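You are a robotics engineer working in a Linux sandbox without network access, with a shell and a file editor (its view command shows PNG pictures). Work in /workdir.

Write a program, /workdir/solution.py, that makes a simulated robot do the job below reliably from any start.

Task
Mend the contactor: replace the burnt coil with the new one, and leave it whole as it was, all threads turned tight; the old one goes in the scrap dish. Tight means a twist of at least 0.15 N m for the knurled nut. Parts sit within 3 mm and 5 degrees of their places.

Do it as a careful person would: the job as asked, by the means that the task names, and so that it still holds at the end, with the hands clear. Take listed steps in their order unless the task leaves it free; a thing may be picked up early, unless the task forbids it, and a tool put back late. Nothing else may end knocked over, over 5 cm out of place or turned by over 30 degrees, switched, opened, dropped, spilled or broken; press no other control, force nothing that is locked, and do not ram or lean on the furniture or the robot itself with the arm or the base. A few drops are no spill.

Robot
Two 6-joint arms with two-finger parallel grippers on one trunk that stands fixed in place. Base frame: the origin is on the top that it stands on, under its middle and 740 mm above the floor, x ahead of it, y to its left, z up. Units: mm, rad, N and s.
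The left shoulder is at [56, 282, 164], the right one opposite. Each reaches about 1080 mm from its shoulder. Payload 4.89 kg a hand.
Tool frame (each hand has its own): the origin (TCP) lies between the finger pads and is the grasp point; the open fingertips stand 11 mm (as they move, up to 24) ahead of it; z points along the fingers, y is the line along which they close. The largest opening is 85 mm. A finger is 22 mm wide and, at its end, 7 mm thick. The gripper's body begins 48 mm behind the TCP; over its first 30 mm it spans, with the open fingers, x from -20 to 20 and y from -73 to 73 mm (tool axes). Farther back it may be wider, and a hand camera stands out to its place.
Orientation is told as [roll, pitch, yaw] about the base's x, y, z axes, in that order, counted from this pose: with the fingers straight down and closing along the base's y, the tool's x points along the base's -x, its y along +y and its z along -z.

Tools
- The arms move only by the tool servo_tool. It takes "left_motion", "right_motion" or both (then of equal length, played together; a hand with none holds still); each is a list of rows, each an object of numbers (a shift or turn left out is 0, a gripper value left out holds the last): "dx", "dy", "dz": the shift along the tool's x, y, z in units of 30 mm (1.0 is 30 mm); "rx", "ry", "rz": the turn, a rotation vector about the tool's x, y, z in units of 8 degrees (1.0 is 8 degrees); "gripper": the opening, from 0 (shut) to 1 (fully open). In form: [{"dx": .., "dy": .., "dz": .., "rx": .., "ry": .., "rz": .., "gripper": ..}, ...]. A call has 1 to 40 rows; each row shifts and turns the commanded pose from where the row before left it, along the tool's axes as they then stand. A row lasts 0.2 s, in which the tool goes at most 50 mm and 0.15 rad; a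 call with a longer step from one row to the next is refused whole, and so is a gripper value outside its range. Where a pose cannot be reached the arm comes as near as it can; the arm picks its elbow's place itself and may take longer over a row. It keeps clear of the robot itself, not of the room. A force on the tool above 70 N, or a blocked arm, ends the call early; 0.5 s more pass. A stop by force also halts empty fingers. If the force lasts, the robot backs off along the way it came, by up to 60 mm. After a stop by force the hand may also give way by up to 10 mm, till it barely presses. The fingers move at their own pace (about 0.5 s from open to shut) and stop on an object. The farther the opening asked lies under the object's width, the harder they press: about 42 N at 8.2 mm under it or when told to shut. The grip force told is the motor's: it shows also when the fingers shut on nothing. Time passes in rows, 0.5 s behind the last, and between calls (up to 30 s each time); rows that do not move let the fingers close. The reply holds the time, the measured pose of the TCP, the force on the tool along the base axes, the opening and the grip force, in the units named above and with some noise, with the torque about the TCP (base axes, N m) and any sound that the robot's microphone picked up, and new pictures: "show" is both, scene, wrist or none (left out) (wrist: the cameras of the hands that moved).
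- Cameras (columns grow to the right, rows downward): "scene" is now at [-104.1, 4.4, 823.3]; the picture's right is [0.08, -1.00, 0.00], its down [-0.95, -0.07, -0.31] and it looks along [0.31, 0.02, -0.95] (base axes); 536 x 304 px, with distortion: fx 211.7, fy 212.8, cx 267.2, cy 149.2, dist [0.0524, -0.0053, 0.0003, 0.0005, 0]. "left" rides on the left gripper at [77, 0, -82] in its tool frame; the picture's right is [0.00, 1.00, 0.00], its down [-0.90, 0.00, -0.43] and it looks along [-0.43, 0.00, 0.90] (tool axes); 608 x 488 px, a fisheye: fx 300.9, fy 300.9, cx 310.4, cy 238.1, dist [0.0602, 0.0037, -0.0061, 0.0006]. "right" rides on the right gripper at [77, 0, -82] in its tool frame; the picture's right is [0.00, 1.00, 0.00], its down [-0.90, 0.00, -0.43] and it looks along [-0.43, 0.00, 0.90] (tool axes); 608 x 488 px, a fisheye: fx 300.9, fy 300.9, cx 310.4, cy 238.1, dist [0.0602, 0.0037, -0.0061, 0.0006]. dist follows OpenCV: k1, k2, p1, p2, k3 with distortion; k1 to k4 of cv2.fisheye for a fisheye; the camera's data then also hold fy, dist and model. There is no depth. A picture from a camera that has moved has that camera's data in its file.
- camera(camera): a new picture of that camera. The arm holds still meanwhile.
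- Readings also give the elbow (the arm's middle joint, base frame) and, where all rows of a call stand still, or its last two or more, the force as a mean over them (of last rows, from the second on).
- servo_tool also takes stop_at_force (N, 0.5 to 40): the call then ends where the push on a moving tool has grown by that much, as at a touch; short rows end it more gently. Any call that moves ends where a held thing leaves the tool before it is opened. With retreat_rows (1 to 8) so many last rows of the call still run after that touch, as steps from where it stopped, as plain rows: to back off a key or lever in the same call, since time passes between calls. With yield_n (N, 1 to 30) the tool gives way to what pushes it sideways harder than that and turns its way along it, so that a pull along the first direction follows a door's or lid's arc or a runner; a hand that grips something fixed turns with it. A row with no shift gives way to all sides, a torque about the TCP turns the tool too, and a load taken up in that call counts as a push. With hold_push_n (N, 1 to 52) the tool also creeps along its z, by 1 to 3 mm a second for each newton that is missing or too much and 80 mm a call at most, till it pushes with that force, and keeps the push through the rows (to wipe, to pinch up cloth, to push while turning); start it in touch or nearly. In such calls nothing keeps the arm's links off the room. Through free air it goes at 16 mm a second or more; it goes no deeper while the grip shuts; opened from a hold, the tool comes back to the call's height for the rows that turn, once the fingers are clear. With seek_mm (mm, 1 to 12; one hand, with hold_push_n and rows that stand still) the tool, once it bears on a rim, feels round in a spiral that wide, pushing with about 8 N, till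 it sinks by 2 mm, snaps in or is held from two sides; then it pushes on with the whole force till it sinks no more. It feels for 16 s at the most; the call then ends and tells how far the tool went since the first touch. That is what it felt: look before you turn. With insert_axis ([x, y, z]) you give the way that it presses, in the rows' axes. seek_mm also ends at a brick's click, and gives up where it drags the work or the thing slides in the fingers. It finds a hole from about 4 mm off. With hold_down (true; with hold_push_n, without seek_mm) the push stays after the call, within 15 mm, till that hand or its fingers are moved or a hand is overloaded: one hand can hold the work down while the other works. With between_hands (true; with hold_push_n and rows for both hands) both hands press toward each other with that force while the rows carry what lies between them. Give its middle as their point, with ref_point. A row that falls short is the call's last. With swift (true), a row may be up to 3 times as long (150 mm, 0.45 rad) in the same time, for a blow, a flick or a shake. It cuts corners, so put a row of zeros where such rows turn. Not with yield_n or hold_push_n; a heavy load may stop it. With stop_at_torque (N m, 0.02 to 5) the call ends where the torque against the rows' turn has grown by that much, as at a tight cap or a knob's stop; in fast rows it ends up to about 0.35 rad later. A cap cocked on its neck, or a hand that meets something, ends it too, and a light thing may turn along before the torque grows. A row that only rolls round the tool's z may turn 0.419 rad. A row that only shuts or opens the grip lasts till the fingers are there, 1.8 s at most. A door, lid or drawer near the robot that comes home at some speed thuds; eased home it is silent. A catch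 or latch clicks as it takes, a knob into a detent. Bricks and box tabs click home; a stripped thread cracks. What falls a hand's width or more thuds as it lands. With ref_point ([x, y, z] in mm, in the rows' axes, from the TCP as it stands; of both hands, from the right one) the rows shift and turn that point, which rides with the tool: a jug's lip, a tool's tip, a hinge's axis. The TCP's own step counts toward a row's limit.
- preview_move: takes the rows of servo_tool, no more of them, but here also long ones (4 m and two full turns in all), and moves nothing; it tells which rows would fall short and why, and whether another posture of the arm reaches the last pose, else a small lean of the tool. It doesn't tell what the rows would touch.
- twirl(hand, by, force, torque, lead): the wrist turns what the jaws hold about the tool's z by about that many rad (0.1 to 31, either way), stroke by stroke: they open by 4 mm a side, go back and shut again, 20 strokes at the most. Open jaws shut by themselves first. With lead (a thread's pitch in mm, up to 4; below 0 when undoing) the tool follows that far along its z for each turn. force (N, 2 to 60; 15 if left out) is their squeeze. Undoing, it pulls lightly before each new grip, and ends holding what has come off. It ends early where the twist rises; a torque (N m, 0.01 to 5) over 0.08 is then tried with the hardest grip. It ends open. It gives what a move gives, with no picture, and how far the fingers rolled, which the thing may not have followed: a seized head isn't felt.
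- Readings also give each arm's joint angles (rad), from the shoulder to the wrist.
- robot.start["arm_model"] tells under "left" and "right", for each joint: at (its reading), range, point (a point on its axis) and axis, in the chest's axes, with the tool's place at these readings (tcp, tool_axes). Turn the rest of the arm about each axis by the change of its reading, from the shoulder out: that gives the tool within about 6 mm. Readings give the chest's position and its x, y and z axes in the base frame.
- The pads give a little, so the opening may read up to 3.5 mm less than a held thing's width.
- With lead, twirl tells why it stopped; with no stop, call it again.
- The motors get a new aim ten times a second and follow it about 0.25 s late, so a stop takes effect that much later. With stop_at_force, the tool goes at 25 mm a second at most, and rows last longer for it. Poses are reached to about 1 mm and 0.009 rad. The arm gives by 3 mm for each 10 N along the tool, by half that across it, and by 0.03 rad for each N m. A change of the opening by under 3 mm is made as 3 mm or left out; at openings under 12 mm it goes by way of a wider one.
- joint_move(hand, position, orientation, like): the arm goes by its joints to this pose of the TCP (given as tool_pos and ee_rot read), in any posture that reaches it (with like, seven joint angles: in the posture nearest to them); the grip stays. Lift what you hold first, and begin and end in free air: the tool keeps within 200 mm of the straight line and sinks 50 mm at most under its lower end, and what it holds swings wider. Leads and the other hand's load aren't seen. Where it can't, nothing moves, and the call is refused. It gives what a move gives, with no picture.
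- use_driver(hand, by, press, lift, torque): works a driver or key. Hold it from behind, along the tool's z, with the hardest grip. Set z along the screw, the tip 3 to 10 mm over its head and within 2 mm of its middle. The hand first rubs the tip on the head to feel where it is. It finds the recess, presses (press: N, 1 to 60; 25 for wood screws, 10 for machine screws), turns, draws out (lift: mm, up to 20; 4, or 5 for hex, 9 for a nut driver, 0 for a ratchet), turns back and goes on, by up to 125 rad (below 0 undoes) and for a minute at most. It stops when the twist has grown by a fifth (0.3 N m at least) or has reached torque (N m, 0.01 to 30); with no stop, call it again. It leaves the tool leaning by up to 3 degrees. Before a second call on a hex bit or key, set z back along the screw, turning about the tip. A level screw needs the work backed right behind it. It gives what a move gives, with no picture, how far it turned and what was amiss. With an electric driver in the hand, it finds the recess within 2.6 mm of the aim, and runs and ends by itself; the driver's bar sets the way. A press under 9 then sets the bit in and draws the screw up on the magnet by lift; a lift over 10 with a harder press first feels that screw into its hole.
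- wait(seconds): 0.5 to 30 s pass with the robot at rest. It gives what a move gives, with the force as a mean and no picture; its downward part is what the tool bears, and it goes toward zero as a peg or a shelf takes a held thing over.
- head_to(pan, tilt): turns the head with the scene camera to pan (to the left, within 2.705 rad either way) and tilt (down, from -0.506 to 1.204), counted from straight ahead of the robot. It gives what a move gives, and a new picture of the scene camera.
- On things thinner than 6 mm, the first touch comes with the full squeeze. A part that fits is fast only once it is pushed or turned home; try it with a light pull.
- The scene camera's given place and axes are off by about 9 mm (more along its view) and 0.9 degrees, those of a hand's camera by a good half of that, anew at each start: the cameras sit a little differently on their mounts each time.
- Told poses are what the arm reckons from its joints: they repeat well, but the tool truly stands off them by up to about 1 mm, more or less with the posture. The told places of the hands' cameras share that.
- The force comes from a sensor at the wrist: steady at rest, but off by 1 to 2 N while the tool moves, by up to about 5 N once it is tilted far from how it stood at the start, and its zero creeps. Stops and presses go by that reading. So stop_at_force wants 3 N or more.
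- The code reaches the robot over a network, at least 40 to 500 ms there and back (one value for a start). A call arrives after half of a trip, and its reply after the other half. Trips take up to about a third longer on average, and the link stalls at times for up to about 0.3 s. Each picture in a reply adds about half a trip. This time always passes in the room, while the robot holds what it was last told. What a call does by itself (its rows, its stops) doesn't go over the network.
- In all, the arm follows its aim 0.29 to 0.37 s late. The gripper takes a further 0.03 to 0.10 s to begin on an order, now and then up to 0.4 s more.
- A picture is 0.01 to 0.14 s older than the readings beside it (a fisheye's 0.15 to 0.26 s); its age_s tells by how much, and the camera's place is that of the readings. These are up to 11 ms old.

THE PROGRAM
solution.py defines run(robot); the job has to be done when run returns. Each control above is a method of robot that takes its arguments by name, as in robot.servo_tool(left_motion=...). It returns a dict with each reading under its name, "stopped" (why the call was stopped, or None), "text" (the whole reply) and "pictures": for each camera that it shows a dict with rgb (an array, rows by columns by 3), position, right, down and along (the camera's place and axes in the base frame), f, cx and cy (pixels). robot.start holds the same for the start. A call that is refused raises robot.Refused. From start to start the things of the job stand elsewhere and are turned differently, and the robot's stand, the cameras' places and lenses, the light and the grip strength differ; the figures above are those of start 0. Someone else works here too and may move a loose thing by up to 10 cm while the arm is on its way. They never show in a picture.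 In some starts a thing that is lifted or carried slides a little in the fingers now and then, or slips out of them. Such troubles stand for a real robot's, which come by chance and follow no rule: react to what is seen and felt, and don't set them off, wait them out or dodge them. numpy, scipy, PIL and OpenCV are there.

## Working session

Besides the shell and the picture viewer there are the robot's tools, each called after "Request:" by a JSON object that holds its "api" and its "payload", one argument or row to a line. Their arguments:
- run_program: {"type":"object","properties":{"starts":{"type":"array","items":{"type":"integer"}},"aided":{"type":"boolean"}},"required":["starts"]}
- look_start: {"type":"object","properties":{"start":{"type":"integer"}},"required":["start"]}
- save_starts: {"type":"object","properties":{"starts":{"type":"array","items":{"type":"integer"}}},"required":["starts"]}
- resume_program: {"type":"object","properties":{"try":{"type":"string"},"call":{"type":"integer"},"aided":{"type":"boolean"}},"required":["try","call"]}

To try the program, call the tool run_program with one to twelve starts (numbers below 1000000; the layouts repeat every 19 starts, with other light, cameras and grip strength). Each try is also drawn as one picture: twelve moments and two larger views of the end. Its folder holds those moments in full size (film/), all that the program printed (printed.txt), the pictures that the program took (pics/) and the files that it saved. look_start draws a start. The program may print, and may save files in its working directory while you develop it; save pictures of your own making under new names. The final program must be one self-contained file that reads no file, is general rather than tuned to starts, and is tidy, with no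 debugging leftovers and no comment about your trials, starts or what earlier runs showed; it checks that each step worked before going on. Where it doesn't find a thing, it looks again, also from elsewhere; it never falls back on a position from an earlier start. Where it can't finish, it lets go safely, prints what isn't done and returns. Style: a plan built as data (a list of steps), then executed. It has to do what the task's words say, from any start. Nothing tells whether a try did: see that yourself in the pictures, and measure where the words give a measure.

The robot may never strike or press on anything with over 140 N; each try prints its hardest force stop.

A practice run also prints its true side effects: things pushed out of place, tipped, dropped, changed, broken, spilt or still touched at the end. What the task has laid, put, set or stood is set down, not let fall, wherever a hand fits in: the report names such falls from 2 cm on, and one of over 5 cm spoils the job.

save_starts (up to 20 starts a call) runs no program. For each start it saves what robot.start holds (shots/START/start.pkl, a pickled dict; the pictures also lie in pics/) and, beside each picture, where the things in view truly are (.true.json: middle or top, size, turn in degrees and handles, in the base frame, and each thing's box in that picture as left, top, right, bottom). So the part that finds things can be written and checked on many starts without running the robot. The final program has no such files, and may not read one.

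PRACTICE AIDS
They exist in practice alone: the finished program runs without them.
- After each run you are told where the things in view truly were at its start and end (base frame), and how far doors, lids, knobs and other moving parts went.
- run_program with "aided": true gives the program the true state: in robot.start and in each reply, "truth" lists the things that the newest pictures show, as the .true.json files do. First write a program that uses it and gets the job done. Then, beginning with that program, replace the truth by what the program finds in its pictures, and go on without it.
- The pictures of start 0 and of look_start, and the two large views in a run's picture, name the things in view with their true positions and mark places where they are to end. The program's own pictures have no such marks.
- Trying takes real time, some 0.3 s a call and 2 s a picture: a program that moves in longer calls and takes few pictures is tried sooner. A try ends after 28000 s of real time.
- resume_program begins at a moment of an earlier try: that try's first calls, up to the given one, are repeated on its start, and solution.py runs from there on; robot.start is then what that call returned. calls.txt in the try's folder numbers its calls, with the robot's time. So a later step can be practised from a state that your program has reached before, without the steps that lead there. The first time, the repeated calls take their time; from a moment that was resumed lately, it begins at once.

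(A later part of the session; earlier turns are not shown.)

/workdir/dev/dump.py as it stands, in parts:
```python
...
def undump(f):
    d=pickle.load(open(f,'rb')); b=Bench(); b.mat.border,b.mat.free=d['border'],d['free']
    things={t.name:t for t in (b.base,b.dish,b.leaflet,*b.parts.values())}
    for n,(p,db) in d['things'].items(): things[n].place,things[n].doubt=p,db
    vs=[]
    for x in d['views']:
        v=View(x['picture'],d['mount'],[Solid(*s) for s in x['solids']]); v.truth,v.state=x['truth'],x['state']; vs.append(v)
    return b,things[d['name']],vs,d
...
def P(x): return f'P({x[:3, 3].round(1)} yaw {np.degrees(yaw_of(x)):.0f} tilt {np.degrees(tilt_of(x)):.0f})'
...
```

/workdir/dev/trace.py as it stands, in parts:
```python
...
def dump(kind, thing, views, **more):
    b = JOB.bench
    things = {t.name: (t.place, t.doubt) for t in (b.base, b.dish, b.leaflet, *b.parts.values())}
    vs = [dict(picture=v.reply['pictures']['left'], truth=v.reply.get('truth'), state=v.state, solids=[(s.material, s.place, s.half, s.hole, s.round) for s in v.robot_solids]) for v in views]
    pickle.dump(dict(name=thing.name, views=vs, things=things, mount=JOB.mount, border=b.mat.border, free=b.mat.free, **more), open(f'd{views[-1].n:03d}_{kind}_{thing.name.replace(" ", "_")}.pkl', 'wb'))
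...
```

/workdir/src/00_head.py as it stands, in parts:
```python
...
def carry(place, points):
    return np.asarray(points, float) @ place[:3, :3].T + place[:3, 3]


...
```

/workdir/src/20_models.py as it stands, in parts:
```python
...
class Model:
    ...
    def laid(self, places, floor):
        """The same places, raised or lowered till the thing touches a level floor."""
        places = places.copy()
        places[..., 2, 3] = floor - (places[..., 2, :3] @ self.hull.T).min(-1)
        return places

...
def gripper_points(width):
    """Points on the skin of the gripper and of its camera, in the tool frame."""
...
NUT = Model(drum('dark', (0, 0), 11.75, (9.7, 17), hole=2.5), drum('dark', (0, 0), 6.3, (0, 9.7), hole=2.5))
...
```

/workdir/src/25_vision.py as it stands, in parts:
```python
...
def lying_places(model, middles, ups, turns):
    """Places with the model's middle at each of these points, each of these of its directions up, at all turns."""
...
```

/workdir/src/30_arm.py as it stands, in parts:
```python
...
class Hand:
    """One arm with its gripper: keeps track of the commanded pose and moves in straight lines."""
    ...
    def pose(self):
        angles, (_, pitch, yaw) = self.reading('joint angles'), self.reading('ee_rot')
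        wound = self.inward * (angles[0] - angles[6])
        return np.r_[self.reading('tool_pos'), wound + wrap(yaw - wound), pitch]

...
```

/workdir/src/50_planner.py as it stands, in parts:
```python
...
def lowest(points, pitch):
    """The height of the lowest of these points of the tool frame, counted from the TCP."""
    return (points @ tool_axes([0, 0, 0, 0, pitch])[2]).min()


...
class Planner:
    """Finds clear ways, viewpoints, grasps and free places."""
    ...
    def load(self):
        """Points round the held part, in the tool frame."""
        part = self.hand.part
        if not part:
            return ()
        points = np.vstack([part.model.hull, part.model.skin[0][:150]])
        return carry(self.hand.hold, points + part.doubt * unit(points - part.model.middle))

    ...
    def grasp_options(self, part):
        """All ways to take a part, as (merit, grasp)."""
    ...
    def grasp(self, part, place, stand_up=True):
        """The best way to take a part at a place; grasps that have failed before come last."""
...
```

```bash
cd /workdir && cat dev/trace.py dev/drops.py tmp/cfg.py dev/brief.sh dev/dump.py dev/sub.py; ls runs runs/*021*; ls dev
```

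```text
# ======== dev trace
import pickle, time, traceback, functools
np.set_printoptions(suppress=True, linewidth=200, precision=2)
LOG = open('log.txt', 'w'); JOB = None; DEPTH = [0]; SPOT = [0]; NV = [0]; TRUTH = [None]
SAVE = globals().get('SAVE', 'trouble')
def log(*a, loud=False):
    t = JOB.hand.reply['time_s'] if JOB else 0
    print(f'{t:6.1f} ' + ' ' * DEPTH[0], *a, file=LOG, flush=True)
    if loud: print(t, ' '.join(map(str, a))[:130 if 'Traceback' not in str(a[0]) else 3000])
def brief(x):
    if isinstance(x, Thing): return x.name
    if isinstance(x, Step): return x.words
    if isinstance(x, Grasp): return f'Grasp({x.pose} open {x.opening:.0f} w {x.width:.0f} swing {x.swing:.2f} {x.straight})'
    if isinstance(x, Sighting): return f'S({brief(x.place)} c{x.colours:.2f} e{x.edges:.2f})'
    if isinstance(x, View): return f'v{x.n}'
    if isinstance(x, np.ndarray) and x.shape == (4, 4): return f'P({x[:3, 3].round(1)} yaw {np.degrees(yaw_of(x)):.0f} tilt {np.degrees(tilt_of(x)):.0f})'
    if isinstance(x, (list, tuple)): return '[' + ' '.join(brief(y) for y in x[:5]) + ']'
    if isinstance(x, float): return f'{x:.2f}'
    if callable(x): return 'f'
    return str(x).replace('\n', '')[:70]
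def traced(cls, name, enter=True):
    f = getattr(cls, name)
    @functools.wraps(f)
    def g(self, *a, **k):
        if enter: log(name, *map(brief, a))
        DEPTH[0] += 1; t0 = time.process_time(); SPOT[0] += name == 'free_spot'
        try: r = f(self, *a, **k)
        except Exception as e:
            if not hasattr(e, 'told') and not (name == 'grasp' and SPOT[0]):
                e.told = 1; log('!!', name, type(e).__name__, re.sub(r'stopped in row.*?: |; the comm.*', '', str(e))[:150], JOB.hand.part.name if JOB.hand.part else '', JOB.hand.pose.round(1), 'w', JOB.hand.width, loud=True)
                if not isinstance(e, Failure): log(traceback.format_exc(), loud=True)
            raise
        finally: DEPTH[0] -= 1; SPOT[0] -= name == 'free_spot'
        if not enter and not (name == 'grasp' and SPOT[0]): log(name, *map(brief, a), '->', brief(r), f'({time.process_time() - t0:.1f}s)')
        return r
    setattr(cls, name, g)
TN = {'near nut': 'knurled nut', 'far nut': 'knurled nut', 'cover': 'contactor cover', 'leaflet': 'contactor leaflet'}
def true_of(thing):
    ts = [t for t in TRUTH[0] or [] if t['name'] == TN.get(thing.name, thing.name)]
    if not ts or thing.place is None: return ''
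    t = min(ts, key=lambda t: np.linalg.norm(t['centre'] - thing.middle))
    return f"err {(thing.middle - t['centre']).round(1)} true tilt {t['tilt']} yaw {t['yaw'] + 90}"
_init = Job.__init__
def init(self, robot):
    global JOB
    _init(self, robot); JOB = self
    cam = robot.camera
    def camera(**k):
        r = cam(**k); TRUTH[0] = r.get('truth'); self.last = r; return r
    def twirl(**k):
        r = robot.twirl(**k); log('twirl', r['stopped'], '|', r['text'][-200:].replace('\n', ' ')); return r
    def servo_tool(**k):
        r = robot.servo_tool(**k)
        for key in r:
            if 'sound' in key and r[key]: log('SOUND', r[key])
        return r
    self.robot = self.hand.robot = type('R', (), {'camera': staticmethod(camera), 'twirl': staticmethod(twirl), 'servo_tool': staticmethod(servo_tool), '__getattr__': lambda s, n: getattr(robot, n)})()
Job.__init__ = init
_look = Job.look
def look(self):
    v = _look(self); NV[0] += 1; v.n = NV[0]; v.reply = self.last
    v.state = {k: x for k, x in self.hand.reply.items() if k not in ('pictures', 'truth')}
    return v
Job.look = look
def dump(kind, thing, views, **more):
    b = JOB.bench
    things = {t.name: (t.place, t.doubt) for t in (b.base, b.dish, b.leaflet, *b.parts.values())}
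    vs = [dict(picture=v.reply['pictures']['left'], truth=v.reply.get('truth'), state=v.state, solids=[(s.material, s.place, s.half, s.hole, s.round) for s in v.robot_solids]) for v in views]
    pickle.dump(dict(name=thing.name, views=vs, things=things, mount=JOB.mount, border=b.mat.border, free=b.mat.free, **more), open(f'd{views[-1].n:03d}_{kind}_{thing.name.replace(" ", "_")}.pkl', 'wb'))
_accept = Bench.accept
def accept(self, thing, views, s, expected=False):
    r = _accept(self, thing, views, s, expected)
    log('accept' if r else 'REJECT', thing.name, brief(views), brief(s), expected, brief(thing.place), true_of(thing), loud=not r)
    return r
Bench.accept = accept
for _n in ('examine', 'scan', 'locate'):
    def _mk(n):
        f = getattr(Bench, n)
        def g(self, thing, views, *a, **k):
            if n == 'examine' or (n == 'scan' and len(a) > 2) or SAVE == 'all': dump(n, thing, views, args=a[:2])
            before = thing.place, thing.doubt
            r = f(self, thing, views, *a, **k)
            if n == 'locate' and not r and SAVE != 'all':
                after = thing.place, thing.doubt; thing.place, thing.doubt = before; dump(n, thing, views); thing.place, thing.doubt = after
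            return r
        setattr(Bench, n, g)
    _mk(_n)
_held = Bench.measure_held
def held(self, part, view, axes):
    before = part.place; sights = []; _s = self.sight
    self.sight = lambda *a, **k: (sights.append(_s(*a, **k)) or sights[-1])
    r = _held(self, part, view, axes); del self.sight
    h = np.linalg.inv(JOB.hand.place) @ part.place; d = shift_between(part.model, before, part.place)
    log('held' if r and d < 2 else 'SLID' if r else 'UNSEEN', part.name, brief(view), h[:3, 3].round(1), f'tilt {np.degrees(tilt_of(part.place)):.1f}', *[f'c{s[0].colours:.2f} e{s[0].edges:.2f}' for s in sights], 'w', JOB.hand.width, true_of(part), loud=not r or d >= 6)
    if not r or SAVE == 'all':
        after, part.place = part.place, before; dump('held', part, [view], axes=axes); part.place = after
    return r
Bench.measure_held = held
for _n in ('do', 'take', 'lift', 'carry', 'set_down', 'put_aside', 'insert', 'straddle', 'spin', 'recover', 'examine', 'release', 'give_up'): traced(Job, _n)
for _n in ('way_to', 'grasp', 'free_spot', 'viewpoint', 'dish_spot', 'stroke_range'): traced(Planner, _n, False)
traced(Bench, 'scan', False); traced(Bench, 'sight_freely', False); traced(Hand, 'lower', False)
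_reaches = Hand.reaches
def reaches(self, stops, leading=0):
    r = _reaches(self, stops, leading)
    if not r: log('out of reach', brief(stops[leading:]))
    return r
Hand.reaches = reaches
_run = run
def run(robot):
    _run(robot); log('end', 'cpu', round(time.process_time()), 'views', NV[0], 'mount', JOB.mount, loud=True)

# ======== dev drops: lets a part go at a random moment over the contactor or the dish
DROP = dict(rng=None, left={})
_play = Hand.play
def play(self, rows, **options):
    if DROP['rng'] is None:
        DROP['rng'] = np.random.default_rng(int(self.robot.start['pictures']['left']['rgb'].sum()) + SEED)
        keys = [(n, ph) for n in PARTS for ph in (0, 1) if (n, ph) not in (('new coil', 0), ('burnt coil', 1))]
        for i in DROP['rng'].permutation(len(keys))[:COUNT]: DROP['left'][keys[i]] = 1
    rng = DROP['rng']
    if self.part and JOB and not JOB.bench.base.doubt and rows and 'gripper' not in rows[0]:
        key = (self.part.name, DROP.get('phase', 0))
        if DROP['left'].get(key):
            start = self.pose
            goal = self.aim
            near = lambda p: np.hypot(*(p[:2] - JOB.bench.base.place[:2, 3])) < 85 or np.hypot(*(p[:2] - JOB.bench.dish.place[:2, 3])) < 75
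            k = int(rng.integers(len(rows))) + 1
            share = k / len(rows)
            if near(start + share * (goal - start)) and rng.random() < (0.5 if len(rows) > 5 else 0.25):
                DROP['left'][key] = 0
                w = self.width
                some = [dict(r) for r in rows[:k + 3]] + [{}, {}]
                some[k - 1]['gripper'] = min((w + 6) / FULL_OPEN, 1)
                _play(self, some); self.reply = self.robot.servo_tool(left_motion=[{'dz': -1.0}, {'gripper': 0.0}] if rng.random() < 2 else [])
                log('DROPPED', key, self.pose.round(), loud=True)
                raise Failure('dropped on purpose')
    return _play(self, rows, **options)
Hand.play = play
_do = Job.do
def do(self, step):
    if step.action is Job.fit or 'new coil' == step.part: DROP['phase'] = 1
    return _do(self, step)
Job.do = do
SEED, COUNT, PARTS = 0, 2, ['near nut', 'far nut', 'cover', 'armature', 'burnt coil', 'new coil']
#!/bin/bash
# usage: brief.sh run from to
awk -v a=${2:-0} -v b=${3:-99999} '$1+0>=a && $1+0<=b' runs/$1/log.txt | grep -Ev 'way_to|viewpoint|  held |carry f|release|  lift$|stroke_range|out of reach|set_down' | sed -E 's/\[<<run_path>[^]]*\]//; s/; the commanded pose is now the measured one//; s/stopped in row . \(left hand\): //; s/ \([0-9.]+s\)$//; s/ +/ /g; s/\[\[ ?1\. 0\. 0\.\].*\]\] ->/->/' | awk '/ scan /{print substr($0,1,190); next} {print substr($0,1,200)}'
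exec(open('/workdir/dev/lib.py').read())
for _f in ['30_arm','40_bench','50_planner']:
    exec(compile(open(f'/workdir/src/{_f}.py').read(),_f,'exec'))
np.set_printoptions(suppress=True, linewidth=200, precision=2)
TN = {'near nut': 'knurled nut', 'far nut': 'knurled nut', 'cover': 'contactor cover', 'leaflet': 'contactor leaflet'}
def undump(f):
    d=pickle.load(open(f,'rb')); b=Bench(); b.mat.border,b.mat.free=d['border'],d['free']
    things={t.name:t for t in (b.base,b.dish,b.leaflet,*b.parts.values())}
    for n,(p,db) in d['things'].items(): things[n].place,things[n].doubt=p,db
    vs=[]
    for x in d['views']:
        v=View(x['picture'],d['mount'],[Solid(*s) for s in x['solids']]); v.truth,v.state=x['truth'],x['state']; vs.append(v)
    return b,things[d['name']],vs,d
def truth_of(th,vs,near=None):
    ts=[t for v in vs for t in v.truth or [] if t['name']==TN.get(th.name,th.name)]
    return min(ts,key=lambda t:np.linalg.norm(t['centre']-(th.middle if near is None else near))) if ts else None
def P(x): return f'P({x[:3, 3].round(1)} yaw {np.degrees(yaw_of(x)):.0f} tilt {np.degrees(tilt_of(x)):.0f})'
def full(v,g=.7): return (255*(v.rgb/255)**g).astype(np.uint8)[::-1,::-1].copy()
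def sub(f,a,b):
    f='/workdir/src/'+{'h':'00_head','m':'20_models','v':'25_vision','a':'30_arm','b':'40_bench','p':'50_planner','j':'60_job'}[f]+'.py' if len(f)==1 else f
    s=open(f).read(); assert s.count(a)==1,(f,a,s.count(a)); open(f,'w').write(s.replace(a,b))
runs:
002_start1
003_start12
004_start12
005_start12
006_start12
007_start12
008_start12
009_start12
010_start7
011_start7
011_start8
011_start9
012_start12
013_start0
013_start1
013_start2
013_start3
013_start4
013_start5
014_start0
014_start10
014_start11
014_start13
014_start14
014_start15
014_start18
014_start2
014_start6
014_start7
014_start8
014_start9
015_start14
016_start0
017_start0
018_start1
018_start10
018_start11
018_start12
018_start2
018_start3
018_start4
018_start5
018_start6
018_start7
018_start8
018_start9
019_start1
020_start1
020_start13
020_start14
020_start15
020_start16
020_start17
020_start18
020_start19
020_start2
020_start20
020_start21
020_start22
021_start23
021_start24
021_start25
021_start26
021_start27
021_start28
021_start29
021_start30
021_start31
021_start32

runs/021_start23:
calls.txt
d029_scan_armature.pkl
d032_examine_armature.pkl
d058_scan_armature.pkl
d061_examine_armature.pkl
d062_scan_new_coil.pkl
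d065_examine_new_coil.pkl
d085_scan_near_nut.pkl
d088_examine_near_nut.pkl
film
film.png
log.txt
pics
printed.txt
solution.py

runs/021_start24:
calls.txt
film
film.png
log.txt
pics
printed.txt
solution.py

runs/021_start25:
calls.txt
d011_scan_near_nut.pkl
d014_examine_near_nut.pkl
d077_scan_near_nut.pkl
d080_examine_near_nut.pkl
film
film.png
log.txt
pics
printed.txt
solution.py

runs/021_start26:
calls.txt
d028_scan_armature.pkl
d031_examine_armature.pkl
d043_scan_new_coil.pkl
d046_examine_new_coil.pkl
d047_scan_new_coil.pkl
d050_examine_new_coil.pkl
d056_scan_new_coil.pkl
d057_scan_new_coil.pkl
d060_examine_new_coil.pkl
d062_scan_new_coil.pkl
d065_examine_new_coil.pkl
d074_scan_armature.pkl
d077_examine_armature.pkl
film
film.png
log.txt
pics
printed.txt
solution.py

runs/021_start27:
calls.txt
d021_scan_cover.pkl
d024_examine_cover.pkl
film
film.png
log.txt
pics
printed.txt
solution.py

runs/021_start28:
calls.txt
d048_scan_new_coil.pkl
d051_examine_new_coil.pkl
d054_scan_new_coil.pkl
d057_examine_new_coil.pkl
d059_scan_new_coil.pkl
d062_examine_new_coil.pkl
d076_scan_armature.pkl
d079_examine_armature.pkl
d080_scan_armature.pkl
d083_examine_armature.pkl
d086_examine_armature.pkl
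d094_scan_new_coil.pkl
d097_examine_new_coil.pkl
film
film.png
log.txt
pics
printed.txt
solution.py

runs/021_start29:
calls.txt
d017_scan_far_nut.pkl
d020_examine_far_nut.pkl
d072_scan_near_nut.pkl
d075_examine_near_nut.pkl
film
film.png
log.txt
pics
printed.txt
solution.py

runs/021_start30:
calls.txt
d060_scan_new_coil.pkl
d063_examine_new_coil.pkl
d066_scan_new_coil.pkl
d069_examine_new_coil.pkl
d072_scan_new_coil.pkl
d075_examine_new_coil.pkl
d077_scan_new_coil.pkl
d080_examine_new_coil.pkl
d102_locate_near_nut.pkl
d103_scan_near_nut.pkl
d106_examine_near_nut.pkl
d111_scan_near_nut.pkl
d114_examine_near_nut.pkl
d115_scan_near_nut.pkl
d118_examine_near_nut.pkl
d119_scan_near_nut.pkl
d122_examine_near_nut.pkl
d123_scan_near_nut.pkl
d126_examine_near_nut.pkl
d127_scan_near_nut.pkl
d130_examine_near_nut.pkl
d131_scan_near_nut.pkl
d134_examine_near_nut.pkl
d135_scan_near_nut.pkl
d138_examine_near_nut.pkl
d139_scan_near_nut.pkl
d142_examine_near_nut.pkl
d143_scan_near_nut.pkl
d146_examine_near_nut.pkl
film
film.png
log.txt
pics
printed.txt
solution.py

runs/021_start31:
calls.txt
d035_scan_burnt_coil.pkl
d038_examine_burnt_coil.pkl
d052_scan_new_coil.pkl
d055_examine_new_coil.pkl
d057_scan_new_coil.pkl
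d060_examine_new_coil.pkl
film
film.png
log.txt
pics
printed.txt
solution.py

runs/021_start32:
calls.txt
d012_scan_near_nut.pkl
d015_examine_near_nut.pkl
d016_scan_near_nut.pkl
d019_examine_near_nut.pkl
d020_locate_near_nut.pkl
d021_scan_near_nut.pkl
d024_examine_near_nut.pkl
d025_scan_near_nut.pkl
d028_examine_near_nut.pkl
d078_scan_near_nut.pkl
d081_examine_near_nut.pkl
d083_scan_near_nut.pkl
d086_examine_near_nut.pkl
d088_scan_near_nut.pkl
d091_examine_near_nut.pkl
d093_scan_near_nut.pkl
d096_examine_near_nut.pkl
d098_scan_near_nut.pkl
d101_examine_near_nut.pkl
d103_scan_near_nut.pkl
d106_examine_near_nut.pkl
d108_scan_near_nut.pkl
d111_examine_near_nut.pkl
d113_scan_near_nut.pkl
d116_examine_near_nut.pkl
d118_scan_near_nut.pkl
d121_examine_near_nut.pkl
d123_scan_near_nut.pkl
d126_examine_near_nut.pkl
d128_scan_near_nut.pkl
d131_examine_near_nut.pkl
d133_scan_near_nut.pkl
d136_examine_near_nut.pkl
d138_scan_near_nut.pkl
d141_examine_near_nut.pkl
d143_scan_near_nut.pkl
d146_examine_near_nut.pkl
d148_scan_near_nut.pkl
d151_examine_near_nut.pkl
d153_scan_near_nut.pkl
d156_examine_near_nut.pkl
d158_scan_near_nut.pkl
d161_examine_near_nut.pkl
d163_scan_near_nut.pkl
d166_examine_near_nut.pkl
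d168_scan_near_nut.pkl
d171_examine_near_nut.pkl
d173_scan_near_nut.pkl
d176_examine_near_nut.pkl
d178_scan_near_nut.pkl
d181_examine_near_nut.pkl
d183_scan_near_nut.pkl
d186_examine_near_nut.pkl
d188_scan_near_nut.pkl
d191_examine_near_nut.pkl
d193_scan_near_nut.pkl
d196_examine_near_nut.pkl
d198_scan_near_nut.pkl
d201_examine_near_nut.pkl
d203_scan_near_nut.pkl
d206_examine_near_nut.pkl
d208_scan_near_nut.pkl
d211_examine_near_nut.pkl
d213_scan_near_nut.pkl
d216_examine_near_nut.pkl
d218_scan_near_nut.pkl
d221_examine_near_nut.pkl
d223_scan_near_nut.pkl
d226_examine_near_nut.pkl
d228_scan_near_nut.pkl
d231_examine_near_nut.pkl
d233_scan_near_nut.pkl
d236_examine_near_nut.pkl
d238_scan_near_nut.pkl
d241_examine_near_nut.pkl
d243_scan_near_nut.pkl
d246_examine_near_nut.pkl
d248_scan_near_nut.pkl
d251_examine_near_nut.pkl
film
film.png
log.txt
pics
printed.txt
solution.py
b1.py
b2.py
b3.py
base.py
brief.sh
bundle.py
cal0.py
colours.py
drops.py
dump.py
e1.py
e2.py
e3.py
e4.py
e5.py
e6.py
e7.py
e8.py
e9.py
lib.py
m2.py
meas.py
probe.py
show.py
sub.py
t1.py
t2.py
t3.py
t4.py
t5.py
t6.py
trace.py
u1.py
u2.py
u3.py
util.py
```

```bash
cd /workdir && cat dev/u3.py; cat dev/lib.py | head -30; dev/brief.sh 021_start32 620 900 | head -70; echo; dev/brief.sh 021_start30 1150 1400 | tail -30
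```

```text
exec(open('/workdir/dev/dump.py').read())
res,start=pickle.load(open('runs/019_start1/probe.pkl','rb'))
h=Hand(type('R',(),{'start':start})(),'left')
print(h.hub,h.length,h.offset)
seen=set()
for ang,z,p,y,k,pose,text in res:
    if pose is None: print(ang,z,p,round(y,2),'none'); continue
    a=h.posture(pose); b=a['bend'][0]; hd=a['heading'][0]; ah=np.array([np.cos(hd),np.sin(hd),0])
    rx=(b-h.hub)@ah; rz=b[2]-h.hub[2]; w=a['wrist'][0]
    why=re.findall(r'\(([^)]*)\)',text)[:1]
    print(ang,z,p,round(y,2),'k',k,'r',340-5*(k-1),'bend',round(rx),round(rz),'span',round(np.hypot(rx,rz)),'clear',h.clearance(pose,85,[])[0].round(),why[0][:60])
print(res[3][-1])
import glob,pickle,os,sys,time
for _f in ['00_head','15_colours','20_models','25_vision']:
    exec(compile(open(f'/workdir/src/{_f}.py').read(),_f,'exec'))
def save(f,im): cv2.imwrite(f,im[:,:,::-1] if im.ndim==3 else im)
def grid(ims,n):
    ims=list(ims)
    while len(ims)%n: ims.append(ims[0]*0)
    return np.vstack([np.hstack(ims[i:i+n]) for i in range(0,len(ims),n)])
def tool_of(s,side='left'): return frame(s[side+'_tool_pos'],Rotation.from_euler('xyz',s[side+'_ee_rot']).as_matrix()@TOOL_DOWN)
def arms(s):
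    out=[]
    for side,k in(('left',-1),('right',1)):
        hub=np.array([60,-420.*k,164]); e=np.array(s[side+'_elbow']); h=k*s[side+'_joint angles'][0]; h=np.arctan2(*(np.array(s[side+'_tool_pos'])-hub)[1::-1])-k*np.arcsin(133/np.hypot(*(np.array(s[side+'_tool_pos'])-hub)[:2])); ac=k*np.array([-np.sin(h),np.cos(h),0])
        out+=[drum('any',hub[:2],78,(0,230)),bar(hub,hub+150*ac,(64,64),(0,0,1),True,60),bar(hub+138*ac,e+138*ac,(58,58),ac,True,60)]
    return out
def load(f,mount=None):
    r=pickle.load(open(f,'rb')); s=r['state']; T=tool_of(s)
    v=View(r['pictures']['left'],np.zeros(6) if mount is None else mount,[g.at(T) for g in gripper_solids(s['left_width'])]+CAMERA_STAND+arms(s))
    v.truth,v.tool,v.state,v.file,v.tag=r.get('truth'),T,s,f,r['tag']; return v
NAMES={'contactor cover':COVER,'armature':ARMATURE,'new coil':NEW_COIL,'burnt coil':BURNT_COIL,'knurled nut':NUT,'scrap dish':DISH,'contactor leaflet':LEAFLET}
def true_place(t):
    return frame([*t['centre'][:2],t['centre'][2]-t['size'][2]/2],turn(np.radians(t['yaw']+90*(t['name']!='scrap dish'))))
def show(v,model,place,solids=(),half=None,size=450,reach=2,g=.6):
    c=v.project(carry(place,model.middle)); half=half or int(1.1*model.radius*300/np.linalg.norm(v.eye-carry(place,model.middle)))+6; z=size/(2*half)
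    o=np.round(c).astype(int)-half
    M=np.float32([[z,0,(-o[0]+.5)*z-.5],[0,z,(-o[1]+.5)*z-.5]])
    im=cv2.warpAffine((255*(v.rgb/255)**g).astype(np.uint8),M,(size,size),flags=cv2.INTER_CUBIC)
    P,N,Mt=edge_points(v,model,place,list(solids),None)
    if len(P)>2:
        px=v.project(carry(place,P)); off,sure=match_edges(v,px,N,Mt,reach)
 621.3 lower 26.30 25.61 -> 0.40
 627.0 scan near nut [v78] [369.24 233.91 0. ] 260 -> [S(P([370.9 233. 11.7] yaw -91 tilt 90) c0.80 e0.50) S(P([359.4 233.4 0. ] yaw -63 tilt 0) c0.80 e0.31) S(P([354.9 224. 11.7] yaw -120 t
 627.0 examine near nut P([370.9 233. 11.7] yaw -91 tilt 90) P([362.6 233.4 17. ] yaw -0 tilt 180)
 645.5 sight_freely near nut [362.38 233.14 11.74] -> S(P([371.6 232.9 11.6] yaw -102 tilt 91) c0.87 e0.40)
 645.5 accept near nut [v79 v80 v81] S(P([371.5 233.1 12. ] yaw -0 tilt 91) c0.85 e0.40) False P([371.5 233.1 12. ] yaw -0 tilt 91) err [1. 0.2 0.9] true tilt 90 yaw 180.0
 645.5 take near nut
 645.5 grasp near nut P([371.5 233.1 12. ] yaw -0 tilt 91) True -> Grasp([358.21 233.2 26.34 -0.01 0. ] open 39 w 23 swing 0.00 False)
 655.5 accept near nut [v82] S(P([371.3 233.1 12. ] yaw -0 tilt 91) c0.96 e0.46) True P([371.3 233.1 12. ] yaw -0 tilt 91) err [0.8 0.1 0.9] true tilt 90 yaw 180.0
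 661.5 lower 26.34 26.34 -> -0.04
 664.8 put_aside 0.00
 664.8 free_spot near nut P([-13.3 0. 14.4] yaw -180 tilt 89) 0.00 [358.17 233.2 62.3 ] -> [353.38 233.2 26.3 0. 0. ]
 684.4 lower 26.30 25.61 -> 0.00
 690.0 scan near nut [v83] [363.55 234.09 0. ] 260 -> [S(P([366.5 233.9 11.7] yaw -90 tilt 90) c0.82 e0.50) S(P([350.2 225.1 11.7] yaw 147 tilt 90) c0.82 e0.32) S(P([355.4 233.8 0. ] yaw -49
 690.0 examine near nut P([366.5 233.9 11.7] yaw -90 tilt 90) P([358.4 233.3 17. ] yaw -0 tilt 180)
 708.6 sight_freely near nut [358.05 233.88 11.74] -> S(P([367.2 233.4 11.7] yaw -92 tilt 91) c0.86 e0.40)
 708.6 accept near nut [v84 v85 v86] S(P([367.1 233.6 12. ] yaw 0 tilt 91) c0.85 e0.39) False P([367.1 233.6 12. ] yaw 0 tilt 91) err [0.6 0.5 0.9] true tilt 90 yaw 180.0
 708.6 take near nut
 708.6 grasp near nut P([367.1 233.6 12. ] yaw 0 tilt 91) True -> Grasp([353.81 233.5 26.34 0. 0. ] open 39 w 23 swing 0.00 False)
 718.3 accept near nut [v87] S(P([366.9 233.5 12. ] yaw 0 tilt 91) c0.97 e0.48) True P([366.9 233.5 12. ] yaw 0 tilt 91) err [0.4 0.4 0.9] true tilt 90 yaw 180.0
 724.3 lower 26.34 26.34 -> -0.14
 727.6 put_aside 0.00
 727.6 free_spot near nut P([-13.3 0. 14.4] yaw 180 tilt 89) 0.00 [353.58 233.35 62.3 ] -> [348.78 233.35 26.3 0. 0. ]
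 746.1 lower 26.30 25.61 -> -0.20
 751.7 scan near nut [v88] [359.94 233.64 0. ] 260 -> [S(P([361.6 233.5 11.7] yaw 3 tilt 90) c0.91 e0.53) S(P([350.4 233.1 0. ] yaw -63 tilt 0) c0.83 e0.32) S(P([344.7 241.2 11.7] yaw 125 ti
 751.7 examine near nut P([361.6 233.5 11.7] yaw 3 tilt 90) P([354. 232.9 17. ] yaw -0 tilt 180)
 770.2 sight_freely near nut [353.16 232.99 11.75] -> S(P([362.7 232.8 11.7] yaw -104 tilt 91) c0.87 e0.39)
 770.2 accept near nut [v89 v90 v91] S(P([362.6 233. 12. ] yaw 0 tilt 91) c0.85 e0.38) False P([362.6 233. 12. ] yaw 0 tilt 91) err [1.1 1. 0.9] true tilt 90 yaw 180.0
 770.2 take near nut
 770.2 grasp near nut P([362.6 233. 12. ] yaw 0 tilt 91) True -> Grasp([349.27 232.96 26.34 0. 0. ] open 39 w 23 swing 0.00 False)
 780.1 accept near nut [v92] S(P([362.4 232.9 12. ] yaw -0 tilt 91) c0.99 e0.50) True P([362.4 232.9 12. ] yaw -0 tilt 91) err [0.9 1. 0.9] true tilt 90 yaw 180.0
 786.2 lower 26.34 26.34 -> 0.06
 789.5 put_aside 0.00
 789.5 free_spot near nut P([-13.3 0. 14.4] yaw 180 tilt 89) 0.00 [349.08 233.08 62.3 ] -> [344.28 233.08 26.3 -0. 0. ]
 808.3 lower 26.30 25.61 -> 0.00
 814.1 scan near nut [v93] [354.97 234.43 0. ] 260 -> [S(P([356.9 234. 11.7] yaw 2 tilt 90) c0.93 e0.51) S(P([340. 241.8 11.7] yaw 37 tilt 90) c0.84 e0.29) S(P([341.1 224.6 11.7] yaw 149 til
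 814.1 examine near nut P([356.9 234. 11.7] yaw 2 tilt 90) P([349.5 233.2 17. ] yaw 0 tilt 180)
 832.7 sight_freely near nut [348.44 233.6 11.75] -> S(P([358. 233.5 11.7] yaw -147 tilt 91) c0.87 e0.42)
 832.7 accept near nut [v94 v95 v96] S(P([357.9 233.7 12. ] yaw 0 tilt 91) c0.85 e0.41) False P([357.9 233.7 12. ] yaw 0 tilt 91) err [1.4 0.7 0.9] true tilt 90 yaw 180.0
 832.7 take near nut
 832.7 grasp near nut P([357.9 233.7 12. ] yaw 0 tilt 91) True -> Grasp([344.65 233.66 26.34 0. 0. ] open 39 w 23 swing 0.00 False)
 842.6 accept near nut [v97] S(P([357.6 233.8 12. ] yaw -0 tilt 91) c0.97 e0.49) True P([357.6 233.8 12. ] yaw -0 tilt 91) err [1.1 0.8 0.9] true tilt 90 yaw 180.0
 848.7 lower 26.34 26.34 -> 0.46
 851.9 put_aside 0.00
 851.9 free_spot near nut P([-13.3 0. 14.4] yaw -180 tilt 89) 0.00 [344.24 233.67 62.3 ] -> [339.44 233.67 26.3 0. 0. ]
 871.0 lower 26.30 25.61 -> 0.40
 876.7 scan near nut [v98] [349.58 234.55 0. ] 260 -> [S(P([352.7 233.5 11.7] yaw -91 tilt 90) c0.79 e0.50) S(P([336.6 225.3 11.7] yaw 147 tilt 90) c0.80 e0.32) S(P([335.8 241.9 11.7] yaw 12
 876.7 examine near nut P([352.7 233.5 11.7] yaw -91 tilt 90) P([344.2 233.6 17. ] yaw -0 tilt 180)
 895.5 sight_freely near nut [344.16 233.74 11.74] -> S(P([353.4 233.4 11.7] yaw 90 tilt 90) c0.86 e0.41)
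 895.5 accept near nut [v99 v100 v101] S(P([353.3 233.6 12. ] yaw -1 tilt 91) c0.85 e0.40) False P([353.3 233.6 12. ] yaw -1 tilt 91) err [0.8 0.6 0.9] true tilt 90 yaw 180.0
 895.5 take near nut
 895.5 grasp near nut P([353.3 233.6 12. ] yaw -1 tilt 91) True -> Grasp([340. 233.68 26.34 -0.01 0. ] open 39 w 23 swing 0.00 False)
```

```bash
cd /workdir && cat > dev/u4.py <<'EOF'
exec(open('/workdir/dev/dump.py').read())
res,start=pickle.load(open('runs/019_start1/probe.pkl','rb'))
R=type('R',(),{'start':start})()
def planner(b):
    h,i=Hand(R,'left'),Hand(R,'right'); i.aim=np.r_[i.hub[:2]+[350,-330],390,0,0]
    h.reaches=lambda *a:True
    return Planner(h,i,b)
if __name__=='__main__':
    b,th,vs,d=undump('runs/021_start32/d086_examine_near_nut.pkl'); p=planner(b)
    print(NUT.rests)
    for up in NUT.rests:
        place=NUT.laid(lying_places(NUT,[[360,233,0]],[up],[0.]),0)[0]; th.place=place; th.doubt=0
        print('rest',up,P(place))
        ops=p.grasp_options(th); seen={}
        for m,g in ops:
            if g.opening<35: continue
            shut,pitch=gripper_points(round(g.width)),g.pose[4]
            a=g.pose[2]+lowest(shut,pitch); c=lowest(shut,pitch+g.swing)-lowest(carry(g.hold,NUT.hull),pitch+g.swing)
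            k=(round(g.swing,2),pitch)
            if k not in seen or min(a-1.5,c)>seen[k][0]: seen[k]=(min(a-1.5,c),a,c,m)
        for k in sorted(seen): print(k,np.round(seen[k],1))
        try: print(p.grasp(th,place))
        except Failure as e: print(e)
EOF
OMP_NUM_THREADS=1 python dev/u4.py | cut -c1-200
```

```text
[[ 0.    0.    1.  ]
 [ 0.87  0.    0.49]
 [ 1.    0.   -0.01]
 [ 0.    0.   -1.  ]]
rest [0. 0. 1.] P([360. 233.   0.] yaw 0 tilt 0)
(np.float64(-0.0), np.float64(-0.75)) [ 4.   5.5  5.5 49.7]
(np.float64(-0.0), np.float64(-0.55)) [ 4.2  5.7  5.7 51.8]
(np.float64(-0.0), np.float64(-0.3)) [ 4.9  6.4  6.4 53.5]
(0.0, np.float64(0.0)) [ 6.3  7.8  7.8 56. ]
(np.float64(-0.0), np.float64(0.3)) [ 4.9  6.4  6.4 53.5]
(np.float64(-0.0), np.float64(0.55)) [ 4.2  5.7  5.7 51.8]
(np.float64(-0.0), np.float64(0.75)) [ 4.   5.5  5.5 49.7]
(np.float64(-0.0), np.float64(0.95)) [ 4.1  5.6  5.6 47. ]
(np.float64(-0.0), np.float64(1.1)) [ 4.4  5.9  5.9 44.5]
Grasp(pose=array([360. , 233. ,  26.5,   0. ,   0. ]), opening=np.float64(39.47882568233121), width=np.float64(23.478825682331205), hold=array([[-1. , -0. ,  0. ,  0. ],
       [-0. ,  1. ,  0. ,  0. ],
       [ 0. ,  0. , -1. , 26.5],
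       [ 0. ,  0. ,  0. ,  1. ]]), swing=0.0, straight=True)
rest [0.87 0.   0.49] P([367.4 233.    5.5] yaw 0 tilt 61)
(np.float64(-1.06), np.float64(0.3)) [ 1.4  3.3  1.4 54.5]
(np.float64(-1.06), np.float64(0.55)) [-0.1  4.4 -0.1 53.2]
(np.float64(-1.06), np.float64(0.75)) [ 2.7  4.2  2.7 52.8]
(np.float64(-1.06), np.float64(0.95)) [ 2.8  4.3  5.9 51.8]
(np.float64(-1.06), np.float64(1.1)) [ 3.1  4.6  7.6 50.6]
(0.0, np.float64(-0.75)) [2.7 4.2 4.2 0.9]
(0.0, np.float64(-0.55)) [2.9 4.4 4.4 3. ]
(0.0, np.float64(-0.3)) [3.6 5.1 5.1 4.7]
(0.0, np.float64(0.0)) [5.  6.5 6.5 7.2]
(0.0, np.float64(0.3)) [3.6 5.1 5.1 4.7]
(0.0, np.float64(0.55)) [2.9 4.4 4.4 3. ]
(0.0, np.float64(0.75)) [2.7 4.2 4.2 0.9]
(0.0, np.float64(0.95)) [ 2.8  4.3  4.3 -1.8]
(0.0, np.float64(1.1)) [ 3.1  4.6  4.6 -4.3]
(np.float64(1.06), np.float64(-0.75)) [ 2.7  4.2  2.7 54.4]
(np.float64(1.06), np.float64(-0.55)) [-0.1  4.4 -0.1 54.7]
(np.float64(1.06), np.float64(-0.3)) [ 1.4  3.3  1.4 56.1]
(np.float64(1.06), np.float64(0.0)) [ 0.6  6.5  0.6 54.3]
Grasp(pose=array([350.33, 233.  ,  29.73,   0.  ,  -0.3 ]), opening=np.float64(39.47882568233121), width=np.float64(23.478825682331234), hold=array([[-0.72,  0.  ,  0.69, -9.18],
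       [ 0.  ,  1.  ,  0.  ,  0.  ],
       [-0.69,  0.  , -0.72, 28.16],
       [ 0.  ,  0.  ,  0.  ,  1.  ]]), swing=np.float64(1.0621792680368554), straight=False)
rest [ 1.    0.   -0.01] P([368.5 233.   12. ] yaw 180 tilt 91)
(np.float64(-1.58), np.float64(0.95)) [-1.5  4.1 -1.5 50.2]
(np.float64(-1.58), np.float64(1.1)) [ 0.3  4.4  0.3 49.7]
(0.0, np.float64(-0.75)) [  2.6   4.1   4.1 -30.5]
(0.0, np.float64(-0.55)) [  2.8   4.3   4.3 -28.5]
(0.0, np.float64(-0.3)) [  3.5   5.    5.  -26.8]
(0.0, np.float64(0.0)) [  4.9   6.4   6.4 -24.2]
(0.0, np.float64(0.3)) [  3.5   5.    5.  -26.8]
(0.0, np.float64(0.55)) [  2.8   4.3   4.3 -28.5]
(0.0, np.float64(0.75)) [  2.6   4.1   4.1 -30.5]
(0.0, np.float64(0.95)) [  2.7   4.2   4.2 -33.3]
(0.0, np.float64(1.1)) [  3.    4.5   4.5 -35.7]
(np.float64(1.58), np.float64(-0.75)) [-1.6 -0.1  1.1 53.8]
(np.float64(1.58), np.float64(-0.55)) [-0.4  1.1  0.6 53.3]
Grasp(pose=array([355.2 , 233.  ,  26.34,  -0.  ,   0.  ]), opening=np.float64(39.47882568233121), width=np.float64(23.478825682331234), hold=array([[  0.01,   0.  ,   1.  , -13.3 ],
       [  0.  ,   1.  ,   0.  ,   0.  ],
       [ -1.  ,   0.  ,   0.01,  14.37],
       [  0.  ,   0.  ,   0.  ,   1.  ]]), swing=0.0, straight=False)
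rest [ 0.  0. -1.] P([360. 233.  17.] yaw 180 tilt 180)
(np.float64(-1.84), np.float64(1.1)) [-5.2 -3.7 -3.6 27.2]
(np.float64(-1.57), np.float64(0.75)) [-5.6 -4.1 -4.8 19.3]
(np.float64(-1.57), np.float64(0.95)) [-5.5 -4.  -2.9 19.1]
(np.float64(-1.57), np.float64(1.1)) [-5.2 -3.7 -1.1 18.5]
(0.0, np.float64(-0.75)) [-5.6 -4.1 -4.1 -0.3]
(0.0, np.float64(-0.55)) [-5.4 -3.9 -3.9  1.8]
(0.0, np.float64(-0.3)) [-4.7 -3.2 -3.2  3.5]
(0.0, np.float64(0.0)) [-3.3 -1.8 -1.8  6. ]
(0.0, np.float64(0.3)) [-4.7 -3.2 -3.2  3.5]
(0.0, np.float64(0.55)) [-5.4 -3.9 -3.9  1.8]
(0.0, np.float64(0.75)) [-5.6 -4.1 -4.1 -0.3]
(0.0, np.float64(0.95)) [-5.5 -4.  -4.  -3. ]
(0.0, np.float64(1.1)) [-5.2 -3.7 -3.7 -5.5]
(np.float64(1.57), np.float64(-0.75)) [-5.6 -4.1 -4.8 19.3]
(np.float64(1.57), np.float64(-0.55)) [-6.1 -3.9 -6.1 19.6]
(np.float64(1.84), np.float64(-0.75)) [-5.8 -4.1 -5.8 28. ]
there is no room for the fingers round the near nut
```

```bash
cd /workdir && dev/brief.sh 021_start30 | grep -n "near nut" | sed -n '8,40p'
```

```text
144: 759.8 grasp near nut P([197.4 -49.8 0. ] yaw 0 tilt 0) True -> Grasp([197.36 -49.85 26.5 0. 0. ] open 39 w 23 swing 0.00 True)
145: 764.9 REJECT near nut [v102] S(P([210.7 -24. 0. ] yaw 1 tilt 0) c-0.52 e0.00) False P([197.4 -49.8 0. ] yaw 0 tilt 0) err [72.4 57.2 -0.5] true tilt 0 yaw 114.0
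146: 768.2 scan near nut [v103] [199.04 -43.81 0. ] 260 -> [S(P([ 124.9 -106.9 0. ] yaw -48 tilt 0) c1.00 e0.50) S(P([ 134.3 -113.4 11.7] yaw -124 tilt 90) c0.87 e0.29) S(P([119.5 -98. 11.7] yaw
147: 768.2 examine near nut P([ 124.9 -106.9 0. ] yaw -48 tilt 0) P([197.4 -49.8 0. ] yaw 0 tilt 0)
148: 783.6 sight_freely near nut [ 124.92 -106.88 8.5 ] -> S(P([ 126.2 -106.6 0.3] yaw -4 tilt 6) c0.94 e0.45)
149: 783.6 accept near nut [v104 v105 v106] S(P([ 125. -107.1 0. ] yaw 13 tilt 0) c0.93 e0.47) False P([ 125. -107.1 0. ] yaw 13 tilt 0) err [-0. -0.1 -0.5] true tilt 0 yaw 114.0
150: 783.6 grasp near nut P([ 125. -107.1 0. ] yaw 13 tilt 0) True -> Grasp([ 124.95 -107.07 26.5 0. 0. ] open 39 w 23 swing 0.00 True)
151: 796.0 accept near nut [v107] S(P([ 124.9 -106.7 0. ] yaw -3 tilt 0) c1.01 e0.51) True P([ 124.9 -106.7 0. ] yaw -3 tilt 0) err [-0.1 0.3 -0.5] true tilt 0 yaw 114.0
153: 805.2 insert near nut
154: 814.1 DROPPED ('near nut', 1) [229. 109. 165. -0. 0.]
155: 814.1 !! carry Failure dropped on purpose near nut [228.9 109. 165.3 -0. 0. ] w 0.0
156: 814.1 recover near nut
157: 820.0 scan near nut [v111] [235.96 111.85 0. ] 260 -> [S(P([173.1 37.7 11.7] yaw -55 tilt 90) c0.91 e0.55) S(P([166.3 47.8 0. ] yaw 44 tilt 0) c0.88 e0.44) S(P([165.8 58.8 11.7] yaw 93 tilt
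158: 820.0 examine near nut P([173.1 37.7 11.7] yaw -55 tilt 90) P([229.2 109.8 0. ] yaw -3 tilt 0)
159: 840.7 sight_freely near nut [168.26 44.72 11.75] -> S(P([169. 43.6 -8.8] yaw 0 tilt 6) c1.01 e0.46)
160: 840.7 accept near nut [v112 v113 v114] S(P([170.1 42.6 17. ] yaw -1 tilt 180) c0.98 e0.43) False P([170.1 42.6 17. ] yaw -1 tilt 180) 
161: 840.7 take near nut
162: 840.7 !! grasp Failure there is no room for the fingers round the near nut [168. 31.7 80.8 1.6 -0.2] w 85.1
163: 840.7 recover near nut
164: 852.0 scan near nut [v115] [165.4 44.86 0. ] 260 -> [S(P([170.3 38.3 0. ] yaw 13 tilt 0) c0.94 e0.48) S(P([170.6 28.4 11.7] yaw -179 tilt 90) c0.85 e0.36) S(P([165.9 29.3 11.7] yaw -115 til
165: 852.0 examine near nut P([170.3 38.3 0. ] yaw 13 tilt 0) P([170.1 42.6 17. ] yaw -1 tilt 180)
166: 870.3 sight_freely near nut [170.34 38.32 8.5 ] -> S(P([169.6 42.2 17.8] yaw 31 tilt 178) c0.92 e0.48)
167: 870.3 accept near nut [v116 v117 v118] S(P([169.6 42.2 17.8] yaw 31 tilt 178) c0.92 e0.48) False P([169.6 42.2 17.8] yaw 31 tilt 178) 
168: 870.3 take near nut
169: 870.3 !! grasp Failure there is no room for the fingers round the near nut [183.2 38.3 77.7 -3.1 -0.3] w 85.1
170: 870.3 recover near nut
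171: 881.3 scan near nut [v119] [168.6 38.48 0. ] 260 -> [S(P([174.9 42.6 0. ] yaw -9 tilt 0) c0.87 e0.44) S(P([161.8 42.3 11.7] yaw -179 tilt 90) c0.83 e0.36) S(P([182.5 48.5 11.7] yaw 33 tilt 
172: 881.3 examine near nut P([174.9 42.6 0. ] yaw -9 tilt 0) P([169.6 42.2 17.5] yaw 31 tilt 178)
173: 900.5 sight_freely near nut [174.93 42.64 8.5 ] -> S(P([169.8 46. -8.2] yaw -2 tilt 15) c0.95 e0.44)
174: 900.5 accept near nut [v120 v121 v122] S(P([169.9 42.5 17. ] yaw 8 tilt 180) c0.94 e0.41) False P([169.9 42.5 17. ] yaw 8 tilt 180) 
175: 900.5 take near nut
176: 900.5 !! grasp Failure there is no room for the fingers round the near nut [175.1 29.9 77.2 1.6 -0.3] w 85.1
177: 900.5 recover near nut
```

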